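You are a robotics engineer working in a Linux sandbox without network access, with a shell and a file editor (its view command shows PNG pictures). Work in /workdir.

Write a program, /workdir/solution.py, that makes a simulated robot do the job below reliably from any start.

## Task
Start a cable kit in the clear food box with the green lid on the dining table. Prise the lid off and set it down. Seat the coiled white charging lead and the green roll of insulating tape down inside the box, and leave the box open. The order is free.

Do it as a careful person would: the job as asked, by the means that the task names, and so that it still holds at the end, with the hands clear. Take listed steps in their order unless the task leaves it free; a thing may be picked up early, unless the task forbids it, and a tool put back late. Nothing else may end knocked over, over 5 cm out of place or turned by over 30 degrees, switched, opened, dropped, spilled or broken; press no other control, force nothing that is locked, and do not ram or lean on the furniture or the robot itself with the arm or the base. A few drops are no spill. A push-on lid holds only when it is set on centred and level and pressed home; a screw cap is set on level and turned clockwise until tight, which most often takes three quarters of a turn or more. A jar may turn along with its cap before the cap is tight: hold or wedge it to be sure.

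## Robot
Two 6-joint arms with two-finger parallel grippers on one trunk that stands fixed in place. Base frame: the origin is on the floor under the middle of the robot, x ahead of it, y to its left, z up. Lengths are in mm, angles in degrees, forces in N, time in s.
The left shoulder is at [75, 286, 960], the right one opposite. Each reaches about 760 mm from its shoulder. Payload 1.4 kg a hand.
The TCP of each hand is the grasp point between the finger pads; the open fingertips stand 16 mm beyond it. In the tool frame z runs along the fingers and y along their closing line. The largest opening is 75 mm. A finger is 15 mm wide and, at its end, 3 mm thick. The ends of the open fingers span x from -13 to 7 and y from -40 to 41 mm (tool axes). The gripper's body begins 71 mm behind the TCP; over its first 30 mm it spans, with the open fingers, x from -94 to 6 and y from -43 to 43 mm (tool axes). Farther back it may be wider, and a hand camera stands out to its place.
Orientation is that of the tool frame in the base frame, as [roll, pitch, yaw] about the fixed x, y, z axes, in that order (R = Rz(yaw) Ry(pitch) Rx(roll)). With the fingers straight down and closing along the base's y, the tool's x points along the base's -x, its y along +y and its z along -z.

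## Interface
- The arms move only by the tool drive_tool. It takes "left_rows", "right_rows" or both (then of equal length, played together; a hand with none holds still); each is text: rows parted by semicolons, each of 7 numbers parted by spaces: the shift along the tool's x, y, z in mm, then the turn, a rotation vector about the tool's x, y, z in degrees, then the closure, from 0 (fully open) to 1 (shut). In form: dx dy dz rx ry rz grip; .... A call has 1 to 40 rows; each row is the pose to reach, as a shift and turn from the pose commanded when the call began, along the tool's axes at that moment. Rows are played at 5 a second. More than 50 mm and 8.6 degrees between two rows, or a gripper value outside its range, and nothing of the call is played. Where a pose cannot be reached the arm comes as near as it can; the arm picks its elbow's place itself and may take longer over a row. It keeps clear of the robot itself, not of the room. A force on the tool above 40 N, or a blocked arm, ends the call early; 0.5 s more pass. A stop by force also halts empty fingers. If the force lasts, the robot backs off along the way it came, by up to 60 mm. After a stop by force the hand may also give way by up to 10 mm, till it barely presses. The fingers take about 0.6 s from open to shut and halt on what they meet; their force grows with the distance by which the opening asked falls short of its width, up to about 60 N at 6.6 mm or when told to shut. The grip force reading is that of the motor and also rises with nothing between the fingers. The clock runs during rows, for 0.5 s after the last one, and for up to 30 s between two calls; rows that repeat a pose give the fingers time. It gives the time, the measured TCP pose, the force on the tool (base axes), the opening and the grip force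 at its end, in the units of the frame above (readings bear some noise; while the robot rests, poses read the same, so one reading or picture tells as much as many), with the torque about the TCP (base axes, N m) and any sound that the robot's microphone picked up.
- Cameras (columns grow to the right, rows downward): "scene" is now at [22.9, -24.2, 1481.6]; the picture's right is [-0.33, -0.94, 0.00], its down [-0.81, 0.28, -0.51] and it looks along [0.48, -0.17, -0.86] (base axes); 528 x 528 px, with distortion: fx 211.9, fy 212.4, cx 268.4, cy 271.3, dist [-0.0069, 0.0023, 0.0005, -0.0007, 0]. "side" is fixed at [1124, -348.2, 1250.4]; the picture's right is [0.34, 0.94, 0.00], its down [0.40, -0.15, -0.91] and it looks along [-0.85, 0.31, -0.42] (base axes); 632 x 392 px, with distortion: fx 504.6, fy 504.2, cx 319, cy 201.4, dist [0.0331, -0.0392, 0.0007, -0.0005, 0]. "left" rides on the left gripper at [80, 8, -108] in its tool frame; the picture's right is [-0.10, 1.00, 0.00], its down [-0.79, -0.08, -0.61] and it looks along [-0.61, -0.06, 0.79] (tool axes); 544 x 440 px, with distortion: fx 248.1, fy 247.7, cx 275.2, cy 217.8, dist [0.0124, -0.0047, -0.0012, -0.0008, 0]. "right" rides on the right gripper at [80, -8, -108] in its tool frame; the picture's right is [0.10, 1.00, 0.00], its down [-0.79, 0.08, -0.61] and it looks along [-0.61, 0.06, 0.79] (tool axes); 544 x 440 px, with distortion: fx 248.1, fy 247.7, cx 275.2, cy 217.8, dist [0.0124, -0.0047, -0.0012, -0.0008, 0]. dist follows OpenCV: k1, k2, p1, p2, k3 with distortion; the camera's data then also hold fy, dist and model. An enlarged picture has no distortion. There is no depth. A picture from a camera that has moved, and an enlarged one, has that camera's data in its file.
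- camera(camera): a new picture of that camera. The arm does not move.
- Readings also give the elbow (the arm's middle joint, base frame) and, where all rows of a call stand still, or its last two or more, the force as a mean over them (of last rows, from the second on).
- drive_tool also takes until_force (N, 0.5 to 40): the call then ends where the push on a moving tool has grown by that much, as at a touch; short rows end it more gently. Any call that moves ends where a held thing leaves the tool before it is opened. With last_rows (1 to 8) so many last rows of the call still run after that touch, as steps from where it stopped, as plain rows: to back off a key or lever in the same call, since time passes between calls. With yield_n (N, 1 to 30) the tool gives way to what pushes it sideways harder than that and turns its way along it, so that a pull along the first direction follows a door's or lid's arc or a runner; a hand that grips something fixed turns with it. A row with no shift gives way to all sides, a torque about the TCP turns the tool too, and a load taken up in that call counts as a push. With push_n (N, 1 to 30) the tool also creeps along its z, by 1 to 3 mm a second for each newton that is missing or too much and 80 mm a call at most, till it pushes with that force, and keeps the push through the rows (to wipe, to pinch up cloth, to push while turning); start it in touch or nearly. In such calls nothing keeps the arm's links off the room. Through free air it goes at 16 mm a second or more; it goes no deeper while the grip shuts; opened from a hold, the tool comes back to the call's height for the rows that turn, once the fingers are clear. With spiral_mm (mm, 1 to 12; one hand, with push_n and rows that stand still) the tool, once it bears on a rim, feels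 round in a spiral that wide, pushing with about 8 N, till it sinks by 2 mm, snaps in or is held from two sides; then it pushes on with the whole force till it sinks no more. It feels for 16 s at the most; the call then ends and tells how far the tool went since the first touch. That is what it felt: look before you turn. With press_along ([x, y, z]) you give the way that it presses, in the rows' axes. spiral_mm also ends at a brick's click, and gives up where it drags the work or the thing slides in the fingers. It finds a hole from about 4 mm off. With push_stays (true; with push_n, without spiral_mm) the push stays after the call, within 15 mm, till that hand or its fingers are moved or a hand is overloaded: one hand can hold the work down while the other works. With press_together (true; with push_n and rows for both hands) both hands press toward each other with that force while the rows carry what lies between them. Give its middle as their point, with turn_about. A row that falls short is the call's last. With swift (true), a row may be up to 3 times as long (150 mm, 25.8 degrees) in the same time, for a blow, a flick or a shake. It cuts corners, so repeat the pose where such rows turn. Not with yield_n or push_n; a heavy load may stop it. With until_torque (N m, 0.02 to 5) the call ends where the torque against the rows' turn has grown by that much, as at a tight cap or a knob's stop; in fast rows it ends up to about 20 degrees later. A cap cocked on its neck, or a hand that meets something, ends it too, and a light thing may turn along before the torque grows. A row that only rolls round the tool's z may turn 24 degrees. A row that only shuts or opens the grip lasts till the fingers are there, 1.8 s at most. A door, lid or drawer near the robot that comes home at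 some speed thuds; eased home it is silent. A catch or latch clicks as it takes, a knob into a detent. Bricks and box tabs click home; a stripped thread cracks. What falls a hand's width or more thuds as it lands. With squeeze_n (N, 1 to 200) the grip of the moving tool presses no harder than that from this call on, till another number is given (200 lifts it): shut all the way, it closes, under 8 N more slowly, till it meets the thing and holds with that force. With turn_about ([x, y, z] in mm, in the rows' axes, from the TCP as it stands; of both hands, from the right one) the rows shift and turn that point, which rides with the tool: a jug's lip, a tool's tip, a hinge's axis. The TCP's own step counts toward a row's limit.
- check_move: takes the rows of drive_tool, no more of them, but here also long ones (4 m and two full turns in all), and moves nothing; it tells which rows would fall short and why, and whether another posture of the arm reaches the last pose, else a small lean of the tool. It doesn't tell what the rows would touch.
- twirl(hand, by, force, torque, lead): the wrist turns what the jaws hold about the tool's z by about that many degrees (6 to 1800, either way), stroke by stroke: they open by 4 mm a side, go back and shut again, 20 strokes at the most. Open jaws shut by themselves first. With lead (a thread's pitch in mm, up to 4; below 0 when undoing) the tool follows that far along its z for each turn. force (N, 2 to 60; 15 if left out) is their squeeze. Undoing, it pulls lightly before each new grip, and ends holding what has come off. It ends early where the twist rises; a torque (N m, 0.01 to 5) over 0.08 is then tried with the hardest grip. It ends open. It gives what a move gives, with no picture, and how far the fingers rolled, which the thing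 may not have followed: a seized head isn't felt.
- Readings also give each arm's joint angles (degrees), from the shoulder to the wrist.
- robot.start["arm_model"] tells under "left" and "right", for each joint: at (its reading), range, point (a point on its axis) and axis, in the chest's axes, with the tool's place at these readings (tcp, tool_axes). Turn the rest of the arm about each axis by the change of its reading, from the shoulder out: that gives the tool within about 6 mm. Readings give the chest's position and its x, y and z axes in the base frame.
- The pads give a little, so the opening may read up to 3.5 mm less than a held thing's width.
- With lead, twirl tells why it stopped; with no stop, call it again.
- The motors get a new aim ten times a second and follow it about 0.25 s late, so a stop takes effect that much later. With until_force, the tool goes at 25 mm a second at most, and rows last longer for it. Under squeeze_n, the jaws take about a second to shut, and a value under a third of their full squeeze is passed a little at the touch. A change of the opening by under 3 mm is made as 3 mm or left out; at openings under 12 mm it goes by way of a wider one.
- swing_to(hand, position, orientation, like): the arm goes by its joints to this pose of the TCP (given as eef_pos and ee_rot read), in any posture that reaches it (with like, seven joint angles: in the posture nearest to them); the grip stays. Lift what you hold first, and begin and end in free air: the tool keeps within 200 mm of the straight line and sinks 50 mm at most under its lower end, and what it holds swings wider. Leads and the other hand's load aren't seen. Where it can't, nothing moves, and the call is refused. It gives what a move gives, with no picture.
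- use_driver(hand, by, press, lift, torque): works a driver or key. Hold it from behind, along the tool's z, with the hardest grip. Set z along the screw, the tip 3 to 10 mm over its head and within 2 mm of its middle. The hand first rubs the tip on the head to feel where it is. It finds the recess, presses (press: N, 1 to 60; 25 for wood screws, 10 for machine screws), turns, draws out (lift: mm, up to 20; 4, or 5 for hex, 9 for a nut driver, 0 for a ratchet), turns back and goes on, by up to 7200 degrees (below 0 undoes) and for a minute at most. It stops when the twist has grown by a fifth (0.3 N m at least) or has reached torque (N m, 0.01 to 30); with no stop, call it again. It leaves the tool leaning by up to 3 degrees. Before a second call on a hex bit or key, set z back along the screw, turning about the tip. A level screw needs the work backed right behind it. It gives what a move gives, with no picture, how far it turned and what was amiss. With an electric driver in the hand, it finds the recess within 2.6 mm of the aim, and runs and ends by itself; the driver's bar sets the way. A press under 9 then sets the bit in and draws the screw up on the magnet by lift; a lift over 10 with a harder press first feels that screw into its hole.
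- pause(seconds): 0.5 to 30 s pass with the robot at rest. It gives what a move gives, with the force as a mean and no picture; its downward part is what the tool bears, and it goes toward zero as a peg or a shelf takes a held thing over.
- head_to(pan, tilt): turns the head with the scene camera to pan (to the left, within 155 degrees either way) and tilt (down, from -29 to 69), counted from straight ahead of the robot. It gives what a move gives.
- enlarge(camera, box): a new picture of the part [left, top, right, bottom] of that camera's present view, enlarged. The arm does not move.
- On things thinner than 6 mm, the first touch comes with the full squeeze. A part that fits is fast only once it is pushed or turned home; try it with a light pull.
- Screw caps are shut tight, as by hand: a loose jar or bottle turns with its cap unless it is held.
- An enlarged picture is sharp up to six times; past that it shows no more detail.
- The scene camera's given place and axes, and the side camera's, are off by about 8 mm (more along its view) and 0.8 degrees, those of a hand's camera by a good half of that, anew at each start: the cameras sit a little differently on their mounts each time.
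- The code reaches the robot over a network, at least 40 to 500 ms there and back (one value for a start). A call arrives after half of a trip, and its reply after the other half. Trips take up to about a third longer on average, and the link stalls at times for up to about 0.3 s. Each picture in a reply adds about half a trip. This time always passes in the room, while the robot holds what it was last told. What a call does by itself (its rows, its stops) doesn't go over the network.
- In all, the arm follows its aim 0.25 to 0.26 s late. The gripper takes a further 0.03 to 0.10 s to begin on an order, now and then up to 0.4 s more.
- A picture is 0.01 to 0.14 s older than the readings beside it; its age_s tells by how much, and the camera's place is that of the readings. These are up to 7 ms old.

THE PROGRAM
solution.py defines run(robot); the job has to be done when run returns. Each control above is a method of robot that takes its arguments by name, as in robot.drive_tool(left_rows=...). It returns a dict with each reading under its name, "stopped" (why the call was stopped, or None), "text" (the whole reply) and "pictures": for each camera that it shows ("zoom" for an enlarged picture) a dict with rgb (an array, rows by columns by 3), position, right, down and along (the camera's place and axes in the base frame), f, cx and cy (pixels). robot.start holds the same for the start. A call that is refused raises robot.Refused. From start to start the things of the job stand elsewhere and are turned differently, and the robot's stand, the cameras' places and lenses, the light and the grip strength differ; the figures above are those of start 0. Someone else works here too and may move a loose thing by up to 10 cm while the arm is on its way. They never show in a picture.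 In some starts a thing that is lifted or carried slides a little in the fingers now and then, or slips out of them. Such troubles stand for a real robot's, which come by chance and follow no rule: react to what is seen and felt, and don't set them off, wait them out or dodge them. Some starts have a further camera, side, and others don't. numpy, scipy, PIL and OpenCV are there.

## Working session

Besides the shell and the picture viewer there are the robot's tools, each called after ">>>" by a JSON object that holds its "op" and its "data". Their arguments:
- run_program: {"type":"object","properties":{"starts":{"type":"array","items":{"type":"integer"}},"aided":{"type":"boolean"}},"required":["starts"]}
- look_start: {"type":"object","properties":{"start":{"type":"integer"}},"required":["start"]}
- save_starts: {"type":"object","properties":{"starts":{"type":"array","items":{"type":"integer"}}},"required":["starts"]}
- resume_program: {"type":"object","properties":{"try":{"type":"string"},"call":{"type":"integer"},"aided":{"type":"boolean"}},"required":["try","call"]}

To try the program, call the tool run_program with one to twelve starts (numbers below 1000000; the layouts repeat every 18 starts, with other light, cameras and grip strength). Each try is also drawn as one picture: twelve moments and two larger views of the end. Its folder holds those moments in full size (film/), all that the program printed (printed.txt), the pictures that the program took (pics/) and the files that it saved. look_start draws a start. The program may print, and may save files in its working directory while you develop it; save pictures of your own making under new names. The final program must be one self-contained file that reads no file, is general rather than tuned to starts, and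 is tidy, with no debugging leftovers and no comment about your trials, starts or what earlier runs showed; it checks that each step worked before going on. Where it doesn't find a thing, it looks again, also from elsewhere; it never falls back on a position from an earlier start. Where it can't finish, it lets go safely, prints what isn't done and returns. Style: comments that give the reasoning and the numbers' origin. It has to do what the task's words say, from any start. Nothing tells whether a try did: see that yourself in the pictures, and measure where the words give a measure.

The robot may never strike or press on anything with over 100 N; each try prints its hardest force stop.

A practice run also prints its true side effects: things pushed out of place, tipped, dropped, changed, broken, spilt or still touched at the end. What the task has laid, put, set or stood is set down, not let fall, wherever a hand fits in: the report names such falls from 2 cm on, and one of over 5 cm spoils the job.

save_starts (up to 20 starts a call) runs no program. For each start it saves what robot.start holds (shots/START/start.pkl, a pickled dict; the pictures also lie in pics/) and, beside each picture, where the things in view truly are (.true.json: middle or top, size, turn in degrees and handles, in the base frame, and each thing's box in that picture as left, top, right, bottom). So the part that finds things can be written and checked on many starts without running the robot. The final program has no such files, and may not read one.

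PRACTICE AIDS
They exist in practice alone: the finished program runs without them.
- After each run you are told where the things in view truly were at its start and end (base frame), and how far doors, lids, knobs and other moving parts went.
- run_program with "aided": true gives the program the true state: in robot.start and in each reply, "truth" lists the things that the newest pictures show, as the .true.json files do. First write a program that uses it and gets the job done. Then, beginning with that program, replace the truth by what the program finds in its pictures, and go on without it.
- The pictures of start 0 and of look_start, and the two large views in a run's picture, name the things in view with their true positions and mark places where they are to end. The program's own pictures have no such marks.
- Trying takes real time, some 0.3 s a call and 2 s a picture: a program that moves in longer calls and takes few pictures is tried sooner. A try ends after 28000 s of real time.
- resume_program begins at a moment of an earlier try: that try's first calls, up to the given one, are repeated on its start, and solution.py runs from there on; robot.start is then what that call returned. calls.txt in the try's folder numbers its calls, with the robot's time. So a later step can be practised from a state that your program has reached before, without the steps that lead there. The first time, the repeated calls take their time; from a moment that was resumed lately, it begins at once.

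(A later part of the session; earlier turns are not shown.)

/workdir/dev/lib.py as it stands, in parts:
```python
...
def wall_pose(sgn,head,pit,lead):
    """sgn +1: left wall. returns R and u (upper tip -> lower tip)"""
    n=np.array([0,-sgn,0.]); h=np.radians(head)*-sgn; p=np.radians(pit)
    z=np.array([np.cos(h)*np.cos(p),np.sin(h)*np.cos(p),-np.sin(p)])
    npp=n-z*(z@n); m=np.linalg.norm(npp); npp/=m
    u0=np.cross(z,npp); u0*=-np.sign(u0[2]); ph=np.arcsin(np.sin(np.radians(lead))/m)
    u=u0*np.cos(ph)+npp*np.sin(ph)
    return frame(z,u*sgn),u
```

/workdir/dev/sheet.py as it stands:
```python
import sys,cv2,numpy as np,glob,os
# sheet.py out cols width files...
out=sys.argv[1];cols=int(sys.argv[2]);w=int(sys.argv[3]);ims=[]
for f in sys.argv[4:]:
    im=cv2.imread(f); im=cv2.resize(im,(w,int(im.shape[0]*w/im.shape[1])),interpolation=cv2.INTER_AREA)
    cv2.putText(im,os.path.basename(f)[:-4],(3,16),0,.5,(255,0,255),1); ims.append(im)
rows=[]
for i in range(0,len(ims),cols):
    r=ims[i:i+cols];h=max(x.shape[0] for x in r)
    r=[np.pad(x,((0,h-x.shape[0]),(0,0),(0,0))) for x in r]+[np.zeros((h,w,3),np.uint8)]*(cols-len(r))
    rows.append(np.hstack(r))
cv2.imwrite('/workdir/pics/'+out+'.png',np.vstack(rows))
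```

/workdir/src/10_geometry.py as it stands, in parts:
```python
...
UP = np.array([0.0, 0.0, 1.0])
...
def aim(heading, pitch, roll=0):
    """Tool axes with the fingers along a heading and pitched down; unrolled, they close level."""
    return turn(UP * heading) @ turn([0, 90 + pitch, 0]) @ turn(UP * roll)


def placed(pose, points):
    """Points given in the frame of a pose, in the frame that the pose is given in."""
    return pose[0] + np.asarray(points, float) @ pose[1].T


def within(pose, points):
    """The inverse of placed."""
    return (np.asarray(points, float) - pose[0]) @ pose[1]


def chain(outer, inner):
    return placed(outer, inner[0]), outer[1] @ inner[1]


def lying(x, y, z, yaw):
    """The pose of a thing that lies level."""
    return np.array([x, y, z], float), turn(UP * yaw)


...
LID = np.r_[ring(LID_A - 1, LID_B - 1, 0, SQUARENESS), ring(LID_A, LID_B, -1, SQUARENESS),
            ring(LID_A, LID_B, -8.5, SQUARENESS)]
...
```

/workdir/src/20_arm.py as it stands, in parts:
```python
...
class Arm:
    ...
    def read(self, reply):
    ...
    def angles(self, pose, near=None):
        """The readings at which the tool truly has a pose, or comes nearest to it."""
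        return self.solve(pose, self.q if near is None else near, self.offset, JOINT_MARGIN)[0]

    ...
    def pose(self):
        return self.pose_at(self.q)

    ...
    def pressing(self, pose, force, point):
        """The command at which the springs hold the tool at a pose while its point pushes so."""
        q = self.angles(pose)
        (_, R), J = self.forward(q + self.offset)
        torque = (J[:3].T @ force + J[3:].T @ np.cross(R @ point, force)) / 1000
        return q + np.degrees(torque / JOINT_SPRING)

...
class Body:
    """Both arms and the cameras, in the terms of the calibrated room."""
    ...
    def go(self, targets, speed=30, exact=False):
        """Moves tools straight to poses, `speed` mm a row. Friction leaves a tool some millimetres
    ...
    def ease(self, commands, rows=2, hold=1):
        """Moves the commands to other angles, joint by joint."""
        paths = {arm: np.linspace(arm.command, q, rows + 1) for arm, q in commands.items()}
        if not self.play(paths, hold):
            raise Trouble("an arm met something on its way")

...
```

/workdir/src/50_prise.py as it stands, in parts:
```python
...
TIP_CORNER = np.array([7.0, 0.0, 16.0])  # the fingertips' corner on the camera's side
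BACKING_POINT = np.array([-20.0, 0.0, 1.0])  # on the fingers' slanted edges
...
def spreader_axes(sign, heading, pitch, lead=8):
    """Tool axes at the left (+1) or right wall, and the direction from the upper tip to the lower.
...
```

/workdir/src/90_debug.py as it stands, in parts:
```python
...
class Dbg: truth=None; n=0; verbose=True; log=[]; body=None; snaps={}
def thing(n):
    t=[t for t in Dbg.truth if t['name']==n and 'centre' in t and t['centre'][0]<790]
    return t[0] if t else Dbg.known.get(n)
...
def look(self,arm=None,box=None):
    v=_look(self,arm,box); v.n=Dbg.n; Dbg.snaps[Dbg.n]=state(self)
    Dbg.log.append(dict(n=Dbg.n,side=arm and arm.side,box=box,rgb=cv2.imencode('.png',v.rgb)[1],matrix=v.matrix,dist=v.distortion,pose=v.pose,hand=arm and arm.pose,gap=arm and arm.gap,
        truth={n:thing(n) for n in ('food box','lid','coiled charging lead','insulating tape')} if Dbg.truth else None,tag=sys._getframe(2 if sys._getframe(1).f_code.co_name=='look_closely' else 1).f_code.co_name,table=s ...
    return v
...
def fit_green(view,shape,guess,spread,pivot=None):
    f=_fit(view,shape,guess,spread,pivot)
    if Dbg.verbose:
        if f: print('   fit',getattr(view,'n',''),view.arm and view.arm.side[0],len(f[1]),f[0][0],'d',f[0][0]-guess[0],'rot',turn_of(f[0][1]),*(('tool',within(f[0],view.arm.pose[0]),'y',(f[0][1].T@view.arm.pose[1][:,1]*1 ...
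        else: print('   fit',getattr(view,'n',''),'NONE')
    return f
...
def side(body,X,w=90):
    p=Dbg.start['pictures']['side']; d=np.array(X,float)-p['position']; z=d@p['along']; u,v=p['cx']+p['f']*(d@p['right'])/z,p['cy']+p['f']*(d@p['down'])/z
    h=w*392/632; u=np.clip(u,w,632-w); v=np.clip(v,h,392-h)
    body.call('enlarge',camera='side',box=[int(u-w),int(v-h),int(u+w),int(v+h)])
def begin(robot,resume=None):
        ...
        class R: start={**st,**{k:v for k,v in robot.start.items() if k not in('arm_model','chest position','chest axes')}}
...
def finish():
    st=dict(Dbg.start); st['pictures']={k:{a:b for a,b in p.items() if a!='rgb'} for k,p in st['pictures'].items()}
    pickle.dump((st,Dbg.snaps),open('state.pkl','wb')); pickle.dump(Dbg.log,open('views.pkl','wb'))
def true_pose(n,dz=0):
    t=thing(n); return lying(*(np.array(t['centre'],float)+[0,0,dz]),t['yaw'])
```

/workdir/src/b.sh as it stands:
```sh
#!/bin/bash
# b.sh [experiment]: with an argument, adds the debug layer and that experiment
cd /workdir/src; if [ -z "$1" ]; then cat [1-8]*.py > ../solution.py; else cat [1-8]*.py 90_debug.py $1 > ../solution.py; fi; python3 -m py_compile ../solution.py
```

>>> {"op": "resume_program", "data": {"try": "015_start3", "call": 35, "aided": true}}

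```text
start 3: the program ran to its end; ended at 119 s after 56 calls; force stops 0; side effects: none; picture: runs/017_start3/film.png
truly, at the start (base frame, mm): food box middle [530.0, -50.0, 795.0], turned 0.0 degrees; coiled charging lead middle [471.0, -281.0, 771.0], turned -86.0 degrees; insulating tape middle [579.0, 76.0, 769.0], turned 140.0 degrees; lid middle [530.0, -50.0, 828.0], turned 0.0 degrees
truly, at the end (base frame, mm): food box middle [529.0, -41.0, 795.0], turned 1.0 degrees; coiled charging lead middle [471.0, -281.0, 771.0], turned -86.0 degrees; insulating tape middle [579.0, 76.0, 769.0], turned 140.0 degrees; lid middle [529.0, -41.0, 828.0], turned 1.0 degrees; salt mill middle [853.0, -144.0, 810.0], turned -90.0 degrees; salt mill top middle [853.0, -144.0, 881.0], turned to 0.0 degrees (shut 0.0, open 360.0); mill tray middle [898.0, -138.0, 767.0], turned -82.0 degrees; mayonnaise bottle middle [902.0, 53.0, 847.0], turned -40.0 degrees; chilli sauce bottle middle [902.0, -32.0, 829.0], turned -30.0 degrees; lid middle [902.0, -32.0, 886.0], turned -30.0 degrees; lid middle [902.0, 53.0, 921.0], turned -40.0 degrees; condiment caddy middle [928.0, 55.0, 867.0], turned -87.0 degrees; wallet flap middle [922.0, -255.0, 780.0], turned to -0.0 degrees (shut 0.0, open 175.0); pepper mill middle [942.0, -132.0, 810.0], turned -90.0 degrees; wallet middle [922.0, -255.0, 766.0], turned -86.0 degrees; pepper mill top middle [942.0, -132.0, 881.0], turned to 0.0 degrees (shut 0.0, open 360.0)
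truly, parts that move: salt mill top turns from 0 (shut) to 360 (open) degrees: 0 at the start, 0 to 0 on the way, 0 at the end; wallet flap turns from 0 (shut) to 175 (open) degrees: -0 at the start, -0 to -0 on the way, -0 at the end; pepper mill top turns from 0 (shut) to 360 (open) degrees: 0 at the start, 0 to 0 on the way, 0 at the end
box [530, -50, 795] y0 t0 | lid [530, -50, 828] y0 t0 | coil [471, -281, 771] y-86 t0 | tape [579, 76, 769] y140 t0
VARIANT 32 29 12 6 1
  clamped up [  2.   60.4 -13.5] low [ -7.9  57.7 -26. ] F [0. 8. 0.] [529.0, -47.0, 795.0] 0 0 
  open up [ 9.4 63.1 -7. ] low [-10.2  57.6 -31.8] F [-2.  6. -2.] [529.0, -47.0, 795.0] 0 0 
VARIANT 32 29 12 12 1.5
  clamped up [ -0.8  59.2 -11.6] low [-10.7  56.5 -24.1] F [-4. 12.  3.] [530.0, -46.0, 795.0] 0 0 
  open up [ 5.7 61.8 -4.7] low [-13.8  56.3 -29.5] F [-1. 11. -2.] [530.0, -46.0, 795.0] 0 0 
VARIANT 32 29 12 20 2
  clamped up [ -1.9  55.4 -10.7] low [-11.6  53.  -23.1] F [-2. 19. -1.] [529.0, -43.0, 795.0] 0 0 
  open up [ 3.5 57.4 -4.8] low [-15.8  52.4 -29.6] F [-2. 18. -3.] [529.0, -43.0, 795.0] 0 0 
VARIANT 40 22 10 6 1
  clamped up [  0.5  61.1 -15.6] low [ -8.5  58.3 -28.4] F [-2.  7.  1.] [529.0, -41.0, 795.0] 0 0 
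  open up [ 8.2 63.9 -6.2] low [ -9.7  58.1 -31.8] F [-2.  7.  0.] [529.0, -41.0, 795.0] 0 0 
VARIANT 40 22 10 12 1.5
  clamped up [ -3.   58.8 -13.2] low [-11.7  56.1 -25.5] F [-1. 12. -0.] [530.0, -41.0, 795.0] 0 0 
  open up [ 3.  61.3 -4.9] low [-15.   55.7 -30.8] F [-2. 12. -2.] [530.0, -41.0, 795.0] 0 0 
VARIANT 40 22 10 20 2
  clamped up [ -1.5  56.4 -11.5] low [-10.6  53.6 -24.6] F [-3. 19.  2.] [529.0, -41.0, 795.0] 0 0 
  open up [ 3.8 58.6 -4.1] low [-13.8  53.2 -29.9] F [-1. 17. -4.] [529.0, -41.0, 795.0] 0 0
```

```bash
cd /workdir; cat runs/017_start3/printed.txt | cut -c1-170
```

```text
box [530, -50, 795] y0 t0 | lid [530, -50, 828] y0 t0 | coil [471, -281, 771] y-86 t0 | tape [579, 76, 769] y140 t0
VARIANT 32 29 12 6 1
  clamped up [  2.   60.4 -13.5] low [ -7.9  57.7 -26. ] F [0. 8. 0.] [529.0, -47.0, 795.0] 0 0 
  open up [ 9.4 63.1 -7. ] low [-10.2  57.6 -31.8] F [-2.  6. -2.] [529.0, -47.0, 795.0] 0 0 
VARIANT 32 29 12 12 1.5
  clamped up [ -0.8  59.2 -11.6] low [-10.7  56.5 -24.1] F [-4. 12.  3.] [530.0, -46.0, 795.0] 0 0 
  open up [ 5.7 61.8 -4.7] low [-13.8  56.3 -29.5] F [-1. 11. -2.] [530.0, -46.0, 795.0] 0 0 
VARIANT 32 29 12 20 2
  clamped up [ -1.9  55.4 -10.7] low [-11.6  53.  -23.1] F [-2. 19. -1.] [529.0, -43.0, 795.0] 0 0 
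  open up [ 3.5 57.4 -4.8] low [-15.8  52.4 -29.6] F [-2. 18. -3.] [529.0, -43.0, 795.0] 0 0 
VARIANT 40 22 10 6 1
  clamped up [  0.5  61.1 -15.6] low [ -8.5  58.3 -28.4] F [-2.  7.  1.] [529.0, -41.0, 795.0] 0 0 
  open up [ 8.2 63.9 -6.2] low [ -9.7  58.1 -31.8] F [-2.  7.  0.] [529.0, -41.0, 795.0] 0 0 
VARIANT 40 22 10 12 1.5
  clamped up [ -3.   58.8 -13.2] low [-11.7  56.1 -25.5] F [-1. 12. -0.] [530.0, -41.0, 795.0] 0 0 
  open up [ 3.  61.3 -4.9] low [-15.   55.7 -30.8] F [-2. 12. -2.] [530.0, -41.0, 795.0] 0 0 
VARIANT 40 22 10 20 2
  clamped up [ -1.5  56.4 -11.5] low [-10.6  53.6 -24.6] F [-3. 19.  2.] [529.0, -41.0, 795.0] 0 0 
  open up [ 3.8 58.6 -4.1] low [-13.8  53.2 -29.9] F [-1. 17. -4.] [529.0, -41.0, 795.0] 0 0 
```

```bash
cd /workdir/src; cat > x2.py <<'E'
def run(robot):
    body=begin(robot,('015_start3',23)); S,B=body.right,body.left; sg=S.sign
    c=Body.call
    def call(self,n,**a):
        r=c(self,n,**a)
        if n=='drive_tool': self.last=r
        return r
    Body.call=call
    try:
        Dbg.verbose=None
        seen={S:lying(522.3,-49.9,834.5,0),B:lying(521.6,-47.9,833.9,0)}; t0=true_pose('lid')
        for h,p,lead,N,fz in ((36,26,11,14,1),):
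            t=true_pose('lid'); L={a:(v[0]+t[0]-t0[0],t[1]) for a,v in seen.items()}
            axes,down=spreader_axes(sg,h,p,lead); back=aim(90*sg,42)
            up_tip=TIP_CORNER-[0,8*sg,0]; low=TIP_CORNER+[0,8*sg,0]
            def stand(out,up=0): return {S:chain(L[S],(np.array([30,sg*(63.5+out),up-17])-axes@up_tip,axes)),B:chain(L[B],(np.array([25,-sg*(67.6+out),up-3])-back@BACKING_POINT,back))}
            S.gap_command=10; B.gap_command=66
            body.go(stand(40,60),40);body.go(stand(12),10,exact=True); body.go(stand(2),5,exact=True); T=stand(-2)
            def show(s):
                t=true_pose('lid'); F=(seen[S][0]+t[0]-t0[0],t[1]); d=[0,sg*(S.gap/2+3),0]
                print(' ',s,'up',within(F,placed(S.pose,TIP_CORNER-d)),'low',within(F,placed(S.pose,TIP_CORNER+d)),'F',np.round(body.last['right_wrist_force']),thing('food box')['centre'],thing('food box')['tilt'],thing('lid')['tilt'],body.sounds)
                f=fit_green(body.look(S),LID,F,[6]*3+[3]*3,S.pose[0])
                if f: print('      cam up',within(f[0],placed(S.pose,TIP_CORNER-d)),'low',within(f[0],placed(S.pose,TIP_CORNER+d)),len(f[1]))
                side(body,t[0]+[30,-70,-15],53)
            def clamp(N,fz,rows=3,hold=1,g=10): body.ease({S:S.pressing((T[S][0]-down*(g-10)/2,T[S][1]),np.array([0,-N*sg,fz]),low),B:B.pressing(T[B],np.array([0,N*sg,-N/4]),BACKING_POINT)},rows,hold)
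            show('near')
            clamp(N,fz,10); show('clamped')
            for g in (18,26,34,44):
                S.gap_command=g; clamp(N,fz,1,2,g); show(f'open {g}')
    finally: finish()
E
./b.sh x2.py
```

```text
(no output)
```

>>> {"op": "resume_program", "data": {"try": "015_start3", "call": 23, "aided": true}}

```text
start 3: the program ran to its end; ended at 42 s after 22 calls; force stops 0; side effects: food box is still touched; food box/cap is still touched; picture: runs/018_start3/film.png
truly, at the start (base frame, mm): food box middle [530.0, -50.0, 795.0], turned 0.0 degrees; coiled charging lead middle [471.0, -281.0, 771.0], turned -86.0 degrees; insulating tape middle [579.0, 76.0, 769.0], turned 140.0 degrees; lid middle [530.0, -50.0, 828.0], turned 0.0 degrees
truly, at the end (base frame, mm): food box middle [533.0, -47.0, 795.0], turned 4.0 degrees; coiled charging lead middle [471.0, -281.0, 771.0], turned -86.0 degrees; insulating tape middle [579.0, 76.0, 769.0], turned 140.0 degrees; lid middle [533.0, -47.0, 828.0], turned 4.0 degrees; salt mill middle [853.0, -144.0, 810.0], turned -90.0 degrees; salt mill top middle [853.0, -144.0, 881.0], turned to 0.0 degrees (shut 0.0, open 360.0); mill tray middle [898.0, -138.0, 767.0], turned -82.0 degrees; mayonnaise bottle middle [902.0, 53.0, 847.0], turned -40.0 degrees; chilli sauce bottle middle [902.0, -32.0, 829.0], turned -30.0 degrees; lid middle [902.0, -32.0, 886.0], turned -30.0 degrees; lid middle [902.0, 53.0, 921.0], turned -40.0 degrees; condiment caddy middle [928.0, 55.0, 867.0], turned -87.0 degrees; pepper mill middle [942.0, -132.0, 810.0], turned -90.0 degrees; wallet flap middle [922.0, -255.0, 780.0], turned to -0.0 degrees (shut 0.0, open 175.0); pepper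 mill top middle [942.0, -132.0, 881.0], turned to 0.0 degrees (shut 0.0, open 360.0); wallet middle [922.0, -255.0, 766.0], turned -86.0 degrees
truly, parts that move: salt mill top turns from 0 (shut) to 360 (open) degrees: 0 at the start, 0 to 0 on the way, 0 at the end; pepper mill top turns from 0 (shut) to 360 (open) degrees: 0 at the start, 0 to 0 on the way, 0 at the end; wallet flap turns from 0 (shut) to 175 (open) degrees: -0 at the start, -0 to -0 on the way, -0 at the end
box [530, -50, 795] y0 t0 | lid [530, -50, 828] y0 t0 | coil [471, -281, 771] y-86 t0 | tape [579, 76, 769] y140 t0
  near up [ 28.1 -69.7 -16.7] low [ 18.4 -66.5 -29.2] F [-3. -1.  2.] [530.0, -47.0, 795.0] 0 0 
      cam up [ 25.8 -64.2 -16.1] low [ 16.2 -61.  -28.8] 95
  clamped up [ 21.7 -63.5 -11.5] low [ 12.5 -59.8 -23.9] F [  0. -14.   0.] [533.0, -47.0, 795.0] 0 0 
      cam up [ 22.2 -64.5 -11.5] low [ 13.1 -60.8 -24. ] 116
  open 18 up [ 26.  -65.1  -7.1] low [ 12.2 -59.6 -25.6] F [ -1. -13.  -1.] [533.0, -47.0, 795.0] 0 0 
      cam up [ 26.8 -66.   -7.6] low [ 13.2 -60.4 -26.3] 93
  open 26 up [ 30.2 -66.5  -4.7] low [ 11.9 -59.4 -29.3] F [ -1. -13.  -2.] [533.0, -47.0, 795.0] 0 0 
      cam up [ 30.2 -67.2  -4.7] low [ 11.9 -60.  -29.3] 92
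  open 34 up [ 34.6 -68.6  -0.4] low [ 11.3 -59.6 -31.9] F [ -0. -12.  -4.] [533.0, -47.0, 795.0] 0 0 
      cam up [ 34.5 -69.2  -0.2] low [ 11.  -60.1 -31.5] 93
  open 44 up [ 40.7 -70.2   5. ] low [ 11.6 -59.2 -34.3] F [  0. -13.  -4.] [533.0, -47.0, 795.0] 0 0 
      cam up [ 41.2 -70.8   4.8] low [ 11.8 -59.8 -34.2] 90
```

```bash
cd /workdir; python3 dev/sheet.py a 3 480 $(ls runs/018_start3/pics/*zoom.png | tail -6)
```

```text
(no output)
```

View /workdir/pics/a.png

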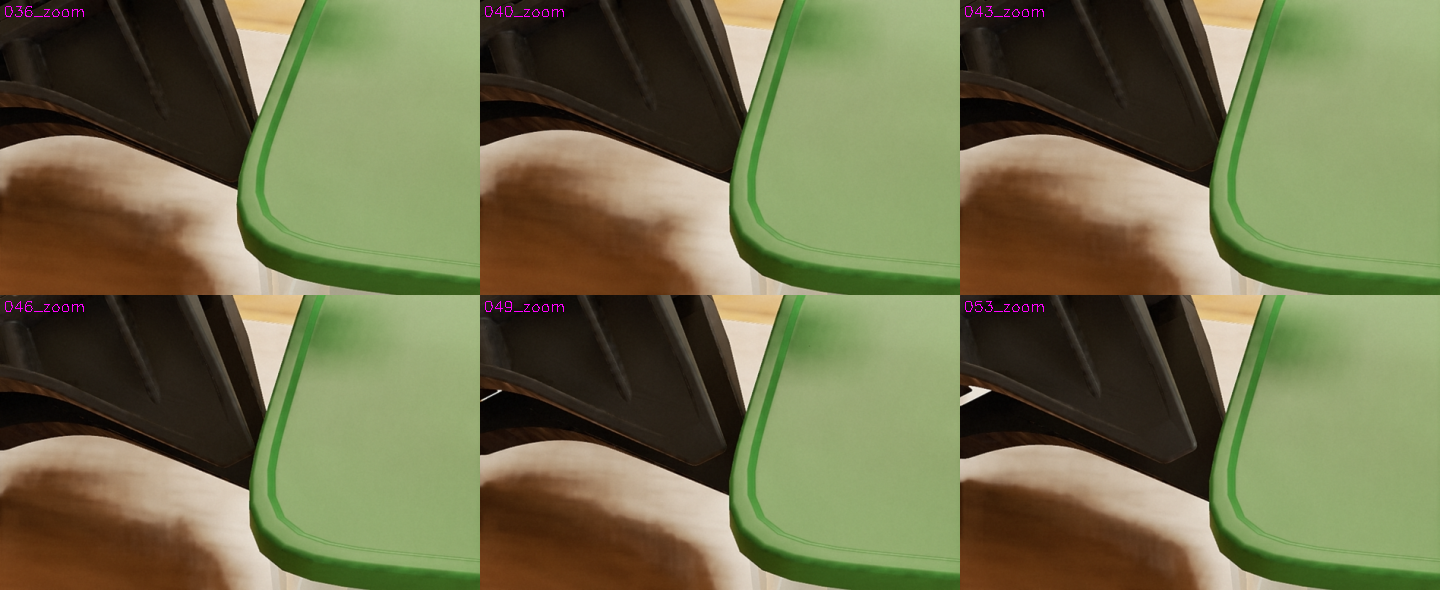

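```bash
cd /workdir/src; cat > x2.py <<'E'
GRID=[(h,p,l,18) for h,p in ((32,29),(40,22),(48,15)) for l in (9,7,5,3,0)]
def run(robot):
    body=begin(robot,('015_start3',35)); S,B=body.left,body.right; sg=S.sign
    try:
        Dbg.verbose=None
        seen={S:lying(521.6,-47.9,833.9,0),B:lying(522.3,-49.9,834,0)}; t0=true_pose('lid')
        for h,p,lead,N in GRID:
            fz=0
            t=true_pose('lid'); L={a:(v[0]+t[0]-t0[0],t[1]) for a,v in seen.items()}
            axes,down=spreader_axes(sg,h,p,lead); back=aim(90*sg,42)
            up_tip=TIP_CORNER-[0,8*sg,0]; low=TIP_CORNER+[0,8*sg,0]
            def stand(out,up=0): return {S:chain(L[S],(np.array([-15,sg*(63.5+out),up-14])-axes@up_tip,axes)),B:chain(L[B],(np.array([-20,-sg*(67.6+out),up-3])-back@BACKING_POINT,back))}
            S.gap_command=10; B.gap_command=66
            body.go(stand(25,20),30); body.go(stand(12),10,exact=True); body.go(stand(2),5,exact=True); T=stand(-2)
            def clamp(N,fz,rows=3,hold=1,g=10): body.ease({S:S.pressing((T[S][0]-down*(g-10)/2,T[S][1]),np.array([0,-N*sg,fz]),low),B:B.pressing(T[B],np.array([0,N*sg,-N/4]),BACKING_POINT)},rows,hold)
            clamp(N,fz,10); body.sounds=''
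            t=true_pose('lid'); F=(seen[S][0]+t[0]-t0[0],t[1]); d=[0,sg*(S.gap/2+3),0]
            f=fit_green(body.look(S),LID,F,[6]*3+[3]*3,S.pose[0]); f=f[0] if f else F
            o=f"{h} {p} lead {lead} N {N}: cam up {within(f,placed(S.pose,TIP_CORNER-d))} low {within(f,placed(S.pose,TIP_CORNER+d))} lead cam {np.degrees(np.arcsin(-(f[1].T@S.pose[1])[1,1])):.1f} kin {np.degrees(np.arcsin(-(F[1].T@S.pose[1])[1,1])):.1f}"
            for g in (15,20,26):
                S.gap_command=g; clamp(N,fz,1,2,g); d=[0,sg*(S.gap/2+3),0]
                o+=f" | {g} {within(f,placed(S.pose,TIP_CORNER-d))[2]:.0f}/{within(f,placed(S.pose,TIP_CORNER+d))[2]:.0f} t{thing('food box')['tilt']},{thing('lid')['tilt']} {body.sounds}"
                if body.sounds: break
            print(o)
            popped=body.sounds
            S.gap_command=10; clamp(0,0,8); body.go(stand(20),5)
            if popped:
                print('   lid rests',thing('lid')['centre'],thing('lid')['tilt'],'box',thing('food box')['centre'])
                body.go(stand(50,70),30); t=true_pose('lid'); c=seen[B][0]+t[0]-t0[0]; R=aim(25,70); B.gap_command=50
                body.go({B:(c+[0,0,50],R)}); P=(c-R[:,2]*16,R); body.go({B:P},10); body.sounds=''
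                body.ease({B:B.pressing(P,np.array([0,0,-28.]),np.array([0,0,16.]))},12,3); print('   pressed',body.sounds,thing('lid')['centre'])
                body.ease({B:B.angles(P)},8); body.go({B:(c+[0,0,50],R)}); body.go(stand(50,70),30)
    finally: finish()
E
./b.sh x2.py
```

```text
(no output)
```

>>> {"op": "resume_program", "data": {"try": "015_start3", "call": 35, "aided": true}}

```text
start 3: the program crashed; ended at 118 s after 63 calls; force stops 0; side effects: food box is still touched; food box/cap is still touched; picture: runs/019_start3/film.png
truly, at the start (base frame, mm): food box middle [530.0, -50.0, 795.0], turned 0.0 degrees; coiled charging lead middle [471.0, -281.0, 771.0], turned -86.0 degrees; insulating tape middle [579.0, 76.0, 769.0], turned 140.0 degrees; lid middle [530.0, -50.0, 828.0], turned 0.0 degrees
truly, at the end (base frame, mm): food box middle [536.0, -35.0, 795.0], turned 15.0 degrees; coiled charging lead middle [471.0, -281.0, 771.0], turned -86.0 degrees; insulating tape middle [579.0, 76.0, 769.0], turned 140.0 degrees; lid middle [536.0, -35.0, 828.0], turned 15.0 degrees; salt mill middle [853.0, -144.0, 810.0], turned -90.0 degrees; salt mill top middle [853.0, -144.0, 881.0], turned to 0.0 degrees (shut 0.0, open 360.0); mill tray middle [898.0, -138.0, 767.0], turned -82.0 degrees; chilli sauce bottle middle [902.0, -32.0, 829.0], turned -30.0 degrees; lid middle [902.0, -32.0, 886.0], turned -30.0 degrees; mayonnaise bottle middle [902.0, 53.0, 847.0], turned -40.0 degrees; pepper mill middle [942.0, -132.0, 810.0], turned -90.0 degrees; wallet flap middle [922.0, -255.0, 780.0], turned to -0.0 degrees (shut 0.0, open 175.0); wallet middle [922.0, -255.0, 766.0], turned -86.0 degrees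; pepper mill top middle [942.0, -132.0, 881.0], turned to 0.0 degrees (shut 0.0, open 360.0); lid middle [902.0, 53.0, 921.0], turned -40.0 degrees; condiment caddy middle [928.0, 55.0, 867.0], turned -87.0 degrees
truly, parts that move: salt mill top turns from 0 (shut) to 360 (open) degrees: 0 at the start, 0 to 0 on the way, 0 at the end; wallet flap turns from 0 (shut) to 175 (open) degrees: -0 at the start, -0 to -0 on the way, -0 at the end; pepper mill top turns from 0 (shut) to 360 (open) degrees: 0 at the start, 0 to 0 on the way, 0 at the end
box [530, -50, 795] y0 t0 | lid [530, -50, 828] y0 t0 | coil [471, -281, 771] y-86 t0 | tape [579, 76, 769] y140 t0
32 29 lead 9 N 18: cam up [-16.9  61.9 -19.4] low [-27.4  60.1 -31.5] lead cam 6.2 kin 6.0 | 15 -18/-34 t0,0  | 20 -19/-38 t0,0  | 26 -18/-42 t0,0 
32 29 lead 7 N 18: cam up [-19.6  60.7 -21.1] low [-29.8  59.6 -33.2] lead cam 4.1 kin 4.0 | 15 -22/-38 t0,0  | 20 -23/-42 t0,0  | 26 -20/-44 t0,0 
32 29 lead 5 N 18: cam up [-26.6  61.1 -21. ] low [-36.9  60.6 -33.2] lead cam 1.7 kin 1.9 | 15 -21/-37 t1,1  | 20 -19/-39 t1,1  | 26 -20/-44 t1,1 
32 29 lead 3 N 18: cam up [-30.5  60.3 -28.8] low [-40.4  60.5 -40.5] lead cam -0.7 kin -0.5 | 15 -27/-43 t1,2  | 20 -30/-50 t1,2  | 26 -29/-53 t1,2 
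[98] l [456.   27.7 792.6] F[0 0 0] g26 ; r [ 526.7 -123.5  813. ] F[2 0 1] g66 stopped in row 3 (left hand): the arm was blocked (hand on something outside); the commanded pose is now the measured one  box [537, -36, 795] y15 t0 | lid [537, -36, 828] y15 t0
Traceback (most recent call last):
  File "solution.py", line 774, in run
    S.gap_command=g; clamp(N,fz,1,2,g); d=[0,sg*(S.gap/2+3),0]
                     ~~~~~^^^^^^^^^^^^
  File "solution.py", line 768, in clamp
    def clamp(N,fz,rows=3,hold=1,g=10): body.ease({S:S.pressing((T[S][0]-down*(g-10)/2,T[S][1]),np.array([0,-N*sg,fz]),low),B:B.pressing(T[B],np.array([0,N*sg,-N/4]),BACKING_POINT)},rows,hold)
                                        ~~~~~~~~~^^^^^^^^^^^^^^^^^^^^^^^^^^^^^^^^^^^^^^^^^^^^^^^^^^^^^^^^^^^^^^^^^^^^^^^^^^^^^^^^^^^^^^^^^^^^^^^^^^^^^^^^^^^^^^^^^^^^^^^^^^^^^^^^^^^^^^^^^^^^^^^
  File "solution.py", line 276, in ease
    raise Trouble("an arm met something on its way")
<run_path>.Trouble: an arm met something on its way
```

```bash
cd /workdir/src; cat > x2.py <<'E'
GRID=[(h,p,l,14) for h,p in ((32,29),(40,22),(48,15)) for l in (8,6,4)]
def run(robot):
    body=begin(robot,('015_start3',35)); S,B=body.left,body.right; sg=S.sign
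    try:
        Dbg.verbose=None
        seen={S:lying(521.6,-47.9,833.9,0),B:lying(522.3,-49.9,834,0)}; t0=true_pose('lid')
        for h,p,lead,N in GRID:
          try:
            t=true_pose('lid'); L={a:(v[0]+t[0]-t0[0],t[1]) for a,v in seen.items()}
            axes,down=spreader_axes(sg,h,p,lead); back=aim(90*sg,42)
            up_tip=TIP_CORNER-[0,8*sg,0]; low=TIP_CORNER+[0,8*sg,0]
            def stand(out,up=0): return {S:chain(L[S],(np.array([-10,sg*(62.5+out),up-15])-axes@up_tip,axes)),B:chain(L[B],(np.array([-20,-sg*(67.6+out),up-3])-back@BACKING_POINT,back))}
            S.gap_command=10; B.gap_command=66
            body.go(stand(25,20),30); body.go(stand(12),10,exact=True); body.go(stand(2),5,exact=True); T=stand(-1)
            inward=-sg*t[1][:,1]; trim={S:0,B:0}
            def cmd(N,fz): return {S:S.pressing(T[S],inward*N+UP*(fz+.1*N),low)+trim[S],B:B.pressing(T[B],-inward*N-UP*N/5,BACKING_POINT)+trim[B]}
            for n in (N/3,N*2/3,N,N):
                body.ease(cmd(n,0),3,1)
                for a in T:
                    want=(T[a][0]+inward*((a.pose[0]-T[a][0])@inward),T[a][1]); trim[a]=trim[a]+a.angles(want)-a.q
            body.ease(cmd(N,0),2,1)
            body.sounds=''
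            t=true_pose('lid'); F=(seen[S][0]+t[0]-t0[0],t[1]); d=[0,sg*(S.gap/2+3),0]
            f=fit_green(body.look(S),LID,F,[6]*3+[3]*3,S.pose[0]); f=f[0] if f else F
            o=f"{h} {p} lead {lead} N {N}: cam up {within(f,placed(S.pose,TIP_CORNER-d))} low {within(f,placed(S.pose,TIP_CORNER+d))} lead cam {np.degrees(np.arcsin(-(f[1].T@S.pose[1])[1,1])):.1f} yaw {thing('lid')['yaw']}"
            for g,fz in ((15,.5),(20,1),(26,1.5),(32,2.5)):
                S.gap_command=g; body.ease(cmd(N,fz),1,2); d=[0,sg*(S.gap/2+3),0]; u=within(f,placed(S.pose,TIP_CORNER-d))
                o+=f" | {g} {u[1]:.1f},{u[2]:.0f}/{within(f,placed(S.pose,TIP_CORNER+d))[2]:.0f} t{thing('food box')['tilt']},{thing('lid')['tilt']} {body.sounds}"
                if body.sounds: break
            print(o)
            popped=body.sounds
            S.gap_command=10; trim={S:0,B:0}; body.ease(cmd(0,0),8); body.go(stand(20),5)
            if popped:
                print('   lid rests',thing('lid')['centre'],thing('lid')['tilt'],'box',thing('food box')['centre'])
                body.go(stand(50,70),30); t=true_pose('lid'); c=seen[B][0]+t[0]-t0[0]; R=aim(25,70); B.gap_command=50
                body.go({B:(c+[0,0,50],R)}); P=(c-R[:,2]*16,R); body.go({B:P},10); body.sounds=''
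                body.ease({B:B.pressing(P,np.array([0,0,-28.]),np.array([0,0,16.]))},12,3); print('   pressed',body.sounds,thing('lid')['centre'])
                body.ease({B:B.angles(P)},8); body.go({B:(c+[0,0,50],R)}); body.go(stand(50,70),30)
          except Trouble as e: print(h,p,lead,e)
    finally: finish()
E
./b.sh x2.py
```

```text
(no output)
```

>>> {"op": "resume_program", "data": {"try": "015_start3", "call": 35, "aided": true}}

```text
start 3: the program ran to its end; ended at 260 s after 173 calls; force stops 0; side effects: none; picture: runs/020_start3/film.png
truly, at the start (base frame, mm): food box middle [530.0, -50.0, 795.0], turned 0.0 degrees; coiled charging lead middle [471.0, -281.0, 771.0], turned -86.0 degrees; insulating tape middle [579.0, 76.0, 769.0], turned 140.0 degrees; lid middle [530.0, -50.0, 828.0], turned 0.0 degrees
truly, at the end (base frame, mm): food box middle [549.0, -34.0, 795.0], turned 30.0 degrees; coiled charging lead middle [471.0, -281.0, 771.0], turned -86.0 degrees; insulating tape middle [579.0, 79.0, 769.0], turned 140.0 degrees; lid middle [548.0, -29.0, 831.0], turned 30.0 degrees; salt mill middle [853.0, -144.0, 810.0], turned -90.0 degrees; salt mill top middle [853.0, -144.0, 881.0], turned to 0.0 degrees (shut 0.0, open 360.0); mill tray middle [898.0, -138.0, 767.0], turned -82.0 degrees; chilli sauce bottle middle [902.0, -32.0, 829.0], turned -30.0 degrees; lid middle [902.0, -32.0, 886.0], turned -30.0 degrees; pepper mill middle [942.0, -132.0, 810.0], turned -90.0 degrees; mayonnaise bottle middle [902.0, 53.0, 847.0], turned -40.0 degrees; wallet flap middle [922.0, -255.0, 780.0], turned to -0.0 degrees (shut 0.0, open 175.0); pepper mill top middle [942.0, -132.0, 881.0], turned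 to 0.0 degrees (shut 0.0, open 360.0); wallet middle [922.0, -255.0, 766.0], turned -86.0 degrees; lid middle [902.0, 53.0, 921.0], turned -40.0 degrees; condiment caddy middle [928.0, 55.0, 867.0], turned -87.0 degrees
truly, parts that move: salt mill top turns from 0 (shut) to 360 (open) degrees: 0 at the start, 0 to 0 on the way, 0 at the end; wallet flap turns from 0 (shut) to 175 (open) degrees: -0 at the start, -0 to -0 on the way, -0 at the end; pepper mill top turns from 0 (shut) to 360 (open) degrees: 0 at the start, 0 to 0 on the way, 0 at the end
box [530, -50, 795] y0 t0 | lid [530, -50, 828] y0 t0 | coil [471, -281, 771] y-86 t0 | tape [579, 76, 769] y140 t0
32 29 lead 8 N 14: cam up [ -6.   61.9 -18.5] low [-16.2  60.  -30.9] lead cam 6.5 yaw 3.0 | 15 62.3,-16/-33 t0,0  | 20 62.8,-13/-33 t0,0  | 26 63.4,-10/-35 t0,0  | 32 63.6,-8/-37 t0,0 
32 29 lead 6 N 14: cam up [ -2.2  62.1 -14.7] low [-11.6  60.7 -27.1] lead cam 5.0 yaw 5.0 | 15 62.2,-13/-29 t0,0  | 20 62.4,-10/-31 t0,0  | 26 62.7,-9/-34 t1,1  | 32 62.9,-6/-37 t1,1 
[90] l [489.5  27.3 810.8] F[-1  0  0] g32 ; r [ 511.3 -132.3  813.3] F[ 0 -2  0] g66 stopped in row 3 (left hand): the arm was blocked (hand on something outside); the commanded pose is now the measured one  box [531, -46, 795] y7 t0 | lid [531, -46, 828] y7 t0
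32 29 4 an arm met something on its way
40 22 lead 8 N 14: cam up [ -5.1  62.4 -19. ] low [-14.3  60.8 -31.8] lead cam 6.0 yaw 9.0 | 15 62.8,-17/-34 t0,0  | 20 63.1,-15/-36 t0,0  | 26 63.8,-12/-37 t0,0  | 32 64.0,-7/-37 t0,0 
40 22 lead 6 N 14: cam up [ -7.2  61.9 -18.8] low [-16.2  61.  -32.2] lead cam 3.1 yaw 11.0 | 15 62.1,-17/-34 t2,2  | 20 62.0,-14/-36 t2,2  | 26 61.7,-11/-38 t2,2  | 32 61.7,-8/-40 t2,2 
40 22 lead 4 N 14: cam up [ -6.1  61.6 -18.4] low [-14.6  60.9 -31.8] lead cam 2.4 yaw 13.0 | 15 61.6,-16/-34 t0,0  | 20 61.7,-13/-35 t0,0  | 26 61.7,-10/-37 t0,0  | 32 61.6,-8/-39 t1,1 
[161] l [478.8  18.1 820.9] F[-7 15  3] g15 ; r [ 516.  -130.1  816.9] F[  6 -12   0] g66  pop box [531, -51, 797] y19 t3 | lid [530, -48, 839] y19 t2
48 15 lead 8 N 14: cam up [ -7.6  62.4 -11.8] low [-15.   61.5 -25.2] lead cam 3.4 yaw 17.0 | 15 60.5,-7/-26 t3,2 pop
   lid rests [528.0, -41.0, 831.0] 3 box [530.0, -45.0, 795.0]
   pressed  [528.0, -42.0, 831.0]
48 15 lead 6 N 14: cam up [-11.5  59.7 -10.8] low [-18.7  59.2 -24.9] lead cam 1.8 yaw 26.0 | 15 59.6,-7/-25 t0,0  | 20 59.4,-2/-25 t0,1  | 26 59.5,2/-26 t1,2  | 32 58.9,9/-26 t0,5 
48 15 lead 4 N 14: cam up [ -9.1  59.4 -11.9] low [-16.1  59.6 -26.6] lead cam -0.7 yaw 28.0 | 15 57.8,-10/-29 t6,8  | 20 57.0,-6/-30 t6,8  | 26 55.5,-1/-30 t6,7  | 32 54.1,6/-29 t6,8
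```

```bash
cd /workdir/src; python3 - <<'E'
s=open('x2.py').read()
s=s.replace("GRID=[(h,p,l,14) for h,p in ((32,29),(40,22),(48,15)) for l in (8,6,4)]","GRID=[(h,p,l,16) for h,p in ((32,29),(40,22),(48,15)) for l in (9,7)]")
s=s.replace("L={a:(v[0]+t[0]-t0[0],t[1]) for","L={a:(v[0]+t[0]-t0[0],t0[1]) for").replace("inward=-sg*t[1][:,1]","inward=-sg*t0[1][:,1]")
s=s.replace("np.array([-10,sg*(62.5+out),up-15])","np.array([5,sg*(62.5+out),up-11])").replace("np.array([-20,-sg","np.array([0,-sg")
s=s.replace("((15,.5),(20,1),(26,1.5),(32,2.5))","((15,1),(20,2),(26,3),(32,4),(38,5))")
s=s.replace("u=within(f,placed(S.pose,TIP_CORNER-d))","f=(fit_green(body.look(S),LID,f,[6]*3+[3]*3,S.pose[0]) or (f,))[0]; u=within(f,placed(S.pose,TIP_CORNER-d))")
s=s.replace("""t{thing('food box')['tilt']},""","""z{S.pose[0][2]:.0f} b{thing('food box')['centre'][2]:.0f} t{thing('food box')['tilt']},""")
s=s.replace("            if popped:\n","            if popped: break\n            if popped:\n")
open('x2.py','w').write(s)
E
./b.sh x2.py
```

```text
(no output)
```

>>> {"op": "resume_program", "data": {"try": "015_start3", "call": 35, "aided": true}}

```text
start 3: the program ran to its end; ended at 150 s after 105 calls; force stops 0; side effects: none; picture: runs/021_start3/film.png
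truly, at the start (base frame, mm): food box middle [530.0, -50.0, 795.0], turned 0.0 degrees; coiled charging lead middle [471.0, -281.0, 771.0], turned -86.0 degrees; insulating tape middle [579.0, 76.0, 769.0], turned 140.0 degrees; lid middle [530.0, -50.0, 828.0], turned 0.0 degrees
truly, at the end (base frame, mm): food box middle [535.0, -49.0, 795.0], turned 0.0 degrees; coiled charging lead middle [471.0, -281.0, 771.0], turned -86.0 degrees; food box top [535.0, -49.0, 764.0], turned 0.0 degrees; insulating tape middle [579.0, 76.0, 769.0], turned 140.0 degrees; lid middle [535.0, -49.0, 829.0], turned -1.0 degrees; salt mill middle [853.0, -144.0, 810.0], turned -90.0 degrees; salt mill top middle [853.0, -144.0, 881.0], turned to 0.0 degrees (shut 0.0, open 360.0); mayonnaise bottle middle [902.0, 53.0, 847.0], turned -40.0 degrees; mill tray middle [898.0, -138.0, 767.0], turned -82.0 degrees; chilli sauce bottle middle [902.0, -32.0, 829.0], turned -30.0 degrees; lid middle [902.0, -32.0, 886.0], turned -30.0 degrees; lid middle [902.0, 53.0, 921.0], turned -40.0 degrees; condiment caddy middle [928.0, 55.0, 867.0], turned -87.0 degrees; wallet flap middle [922.0, -255.0, 780.0], turned to -0.0 degrees (shut 0.0, open 175.0); pepper mill middle [942.0, -132.0, 810.0], turned -90.0 degrees; wallet middle [922.0, -255.0, 766.0], turned -86.0 degrees
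truly, parts that move: salt mill top turns from 0 (shut) to 360 (open) degrees: 0 at the start, 0 to 0 on the way, 0 at the end; wallet flap turns from 0 (shut) to 175 (open) degrees: -0 at the start, -0 to -0 on the way, -0 at the end; pepper mill top turns from 0 (shut) to 360 (open) degrees: 0 at the start, 0 to 0 on the way, 0 at the end
box [530, -50, 795] y0 t0 | lid [530, -50, 828] y0 t0 | coil [471, -281, 771] y-86 t0 | tape [579, 76, 769] y140 t0
[53] l [513.3  27.2 813.3] F[ 0 -1  0] g26 ; r [ 523.4 -135.6  813.3] F[ 0 -2  0] g66 stopped in row 3 (left hand): the arm was blocked (hand on something outside); the commanded pose is now the measured one  box [532, -50, 795] y0 t0 | lid [532, -50, 828] y0 t0
32 29 9 an arm met something on its way
[73] l [514.6  28.8 813.8] F[-1  1  0] g32 ; r [ 524.9 -133.6  815.5] F[ 2 -1  1] g66 stopped in row 3 (left hand): the arm was blocked (hand on something outside); the commanded pose is now the measured one  box [537, -48, 795] y0 t0 | lid [537, -48, 828] y0 t0
32 29 7 an arm met something on its way
40 22 lead 9 N 16: cam up [  6.5  64.2 -11.9] low [ -2.8  61.4 -24.9] lead cam 9.8 yaw 0.0 | 15 64.7,-9/-26 z822 b795 t0,0  | 20 65.6,-8/-28 z823 b795 t0,0  | 26 66.3,-7/-33 z823 b796 t1,1  | 32 68.9,10/-22 z836 b795 t0,0  | 38 72.0,24/-14 z848 b796 t1,1 
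40 22 lead 7 N 16: cam up [  7.4  63.5 -12.5] low [ -1.1  61.5 -25.1] lead cam 7.3 yaw 0.0 | 15 63.9,-10/-28 z822 b795 t0,0  | 20 64.2,-9/-31 z822 b795 t0,0  | 26 65.0,-8/-34 z823 b796 t1,1  | 32 66.7,-8/-38 z824 b797 t3,3  | 38 69.6,20/-18 z845 b795 t1,1 
[137] l [519.2  26.5 822.4] F[-1 18 -4] g15 ; r [ 524.6 -126.4  818.3] F[ -6 -16   3] g66  pop lid [537, -47, 830] y0 t1
48 15 lead 9 N 16: cam up [  3.7  64.2 -10.5] low [ -4.5  61.7 -23.9] lead cam 9.0 yaw 0.0 | 15 63.7,-9/-26 z822 b795 t0,1 pop
```

```bash
cd /workdir/src; cat > x3.py <<'E'
GRID=[(48,15,9),(58,32,8),(55,20,9),(44,15,9),(40,22,9),(66,36,7)]
def run(robot):
    body=begin(robot,('015_start3',35)); S,B=body.left,body.right; sg=S.sign; N=14
    try:
        Dbg.verbose=None
        seen={S:lying(521.6,-47.9,833.9,0),B:lying(522.3,-49.9,834,0)}; t0=true_pose('lid')
        for h,p,lead in GRID:
          try:
            t=true_pose('lid'); L={a:(v[0]+t[0]-t0[0],t0[1]) for a,v in seen.items()}
            axes,down=spreader_axes(sg,h,p,lead); back=aim(90*sg,42)
            up_tip=TIP_CORNER-[0,8*sg,0]; low=TIP_CORNER+[0,8*sg,0]
            def stand(out,up=0): return {S:chain(L[S],(np.array([-15,sg*(62.5+out),up-12])-axes@up_tip,axes)),B:chain(L[B],(np.array([-20,-sg*(67.6+out),up-3])-back@BACKING_POINT,back))}
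            S.gap_command=10; B.gap_command=66
            body.go(stand(25,20),30); body.go(stand(12),10,exact=True); o=[]
            for dz in (-10,-20,-30,-40):
                body.go({S:stand(12,dz)[S]},5); o.append(round(within(L[S],placed(S.pose,up_tip))[2],1))
            print(h,p,'table: upper tip z',o)
            body.go(stand(12,10),10); body.go(stand(12),10,exact=True)
            body.go(stand(2),5,exact=True); T=stand(-1)
            inward=-sg*t0[1][:,1]; trim={S:0,B:0}
            def cmd(N,f): return {S:S.pressing(T[S],inward*N+UP*(.1*N)+f,low)+trim[S],B:B.pressing(T[B],-inward*N-UP*N/5,BACKING_POINT)+trim[B]}
            body.ease(cmd(N,np.zeros(3)),9,1); o=[]
            for f in ([0,0,0],[-2,0,0],[-4,0,0],[-6,0,0],[0,0,0],[0,0,-2],[0,0,-4],[0,0,-6]):
                body.ease(cmd(N,np.array(f)),3,0); t=true_pose('lid'); o.append(within((seen[S][0]+t[0]-t0[0],t[1]),placed(S.pose,low))[[0,2]].round().astype(int).tolist())
            print('   low tip',o,body.sounds,thing('lid')['yaw'])
            body.ease(cmd(0,np.zeros(3)),8); body.go(stand(20),5)
          except Trouble as e: print(h,p,lead,e,o)
    finally: finish()
E
./b.sh x3.py
```

```text
(no output)
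```

>>> {"op": "resume_program", "data": {"try": "015_start3", "call": 35, "aided": true}}

```text
start 3: the program ran to its end; ended at 235 s after 153 calls; force stops 0; side effects: none; picture: runs/022_start3/film.png
truly, at the start (base frame, mm): food box middle [530.0, -50.0, 795.0], turned 0.0 degrees; coiled charging lead middle [471.0, -281.0, 771.0], turned -86.0 degrees; insulating tape middle [579.0, 76.0, 769.0], turned 140.0 degrees; lid middle [530.0, -50.0, 828.0], turned 0.0 degrees
truly, at the end (base frame, mm): food box middle [536.0, -41.0, 795.0], turned 4.0 degrees; coiled charging lead middle [471.0, -281.0, 771.0], turned -86.0 degrees; food box top [536.0, -41.0, 764.0], turned 4.0 degrees; insulating tape middle [579.0, 76.0, 769.0], turned 140.0 degrees; lid middle [536.0, -41.0, 828.0], turned 4.0 degrees; salt mill middle [853.0, -144.0, 810.0], turned -90.0 degrees; salt mill top middle [853.0, -144.0, 881.0], turned to 0.0 degrees (shut 0.0, open 360.0); mill tray middle [898.0, -138.0, 767.0], turned -82.0 degrees; mayonnaise bottle middle [902.0, 53.0, 847.0], turned -40.0 degrees; chilli sauce bottle middle [902.0, -32.0, 829.0], turned -30.0 degrees; lid middle [902.0, 53.0, 921.0], turned -40.0 degrees; lid middle [902.0, -32.0, 886.0], turned -30.0 degrees; condiment caddy middle [928.0, 55.0, 867.0], turned -87.0 degrees; wallet flap middle [922.0, -255.0, 780.0], turned to -0.0 degrees (shut 0.0, open 175.0); wallet middle [922.0, -255.0, 766.0], turned -86.0 degrees; pepper mill middle [942.0, -132.0, 810.0], turned -90.0 degrees
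truly, parts that move: salt mill top turns from 0 (shut) to 360 (open) degrees: 0 at the start, 0 to 0 on the way, 0 at the end; wallet flap turns from 0 (shut) to 175 (open) degrees: -0 at the start, -0 to -0 on the way, -0 at the end; pepper mill top turns from 0 (shut) to 360 (open) degrees: 0 at the start, 0 to 0 on the way, 0 at the end
box [530, -50, 795] y0 t0 | lid [530, -50, 828] y0 t0 | coil [471, -281, 771] y-86 t0 | tape [579, 76, 769] y140 t0
48 15 table: upper tip z [np.float64(-10.3), np.float64(-8.8), np.float64(-6.8), np.float64(-5.6)]
   low tip [[-25, -23], [-24, -23], [-26, -22], [-26, -22], [-26, -22], [-26, -23], [-26, -24], [-26, -25]]  3.0
58 32 table: upper tip z [np.float64(-18.5), np.float64(-24.9), np.float64(-23.2), np.float64(-20.8)]
   low tip [[-27, -17], [-27, -17], [-27, -17], [-28, -17], [-26, -17], [-27, -18], [-28, -19], [-39, -37]]  4.0
55 20 table: upper tip z [np.float64(-7.1), np.float64(-6.1), np.float64(-5.1), np.float64(-4.5)]
   low tip [[-26, -18], [-27, -18], [-33, -19], [-42, -19], [-39, -18], [-38, -19], [-38, -20], [-39, -21]]  3.0
44 15 table: upper tip z [np.float64(-13.5), np.float64(-12.0), np.float64(-9.9), np.float64(-8.4)]
   low tip [[-21, -22], [-23, -23], [-23, -23], [-23, -23], [-21, -22], [-21, -24], [-23, -25], [-23, -25]]  3.0
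40 22 table: upper tip z [np.float64(-20.9), np.float64(-20.9), np.float64(-19.6), np.float64(-17.8)]
   low tip [[-24, -20], [-27, -22], [-38, -32], [-41, -35], [-34, -28], [-34, -31], [-37, -37], [-38, -39]]  3.0
66 36 table: upper tip z [np.float64(-16.7), np.float64(-27.0), np.float64(-28.4), np.float64(-26.8)]
   low tip [[-28, -15], [-29, -15], [-29, -15], [-30, -15], [-28, -15], [-29, -16], [-29, -17], [-29, -17]]  4.0
```

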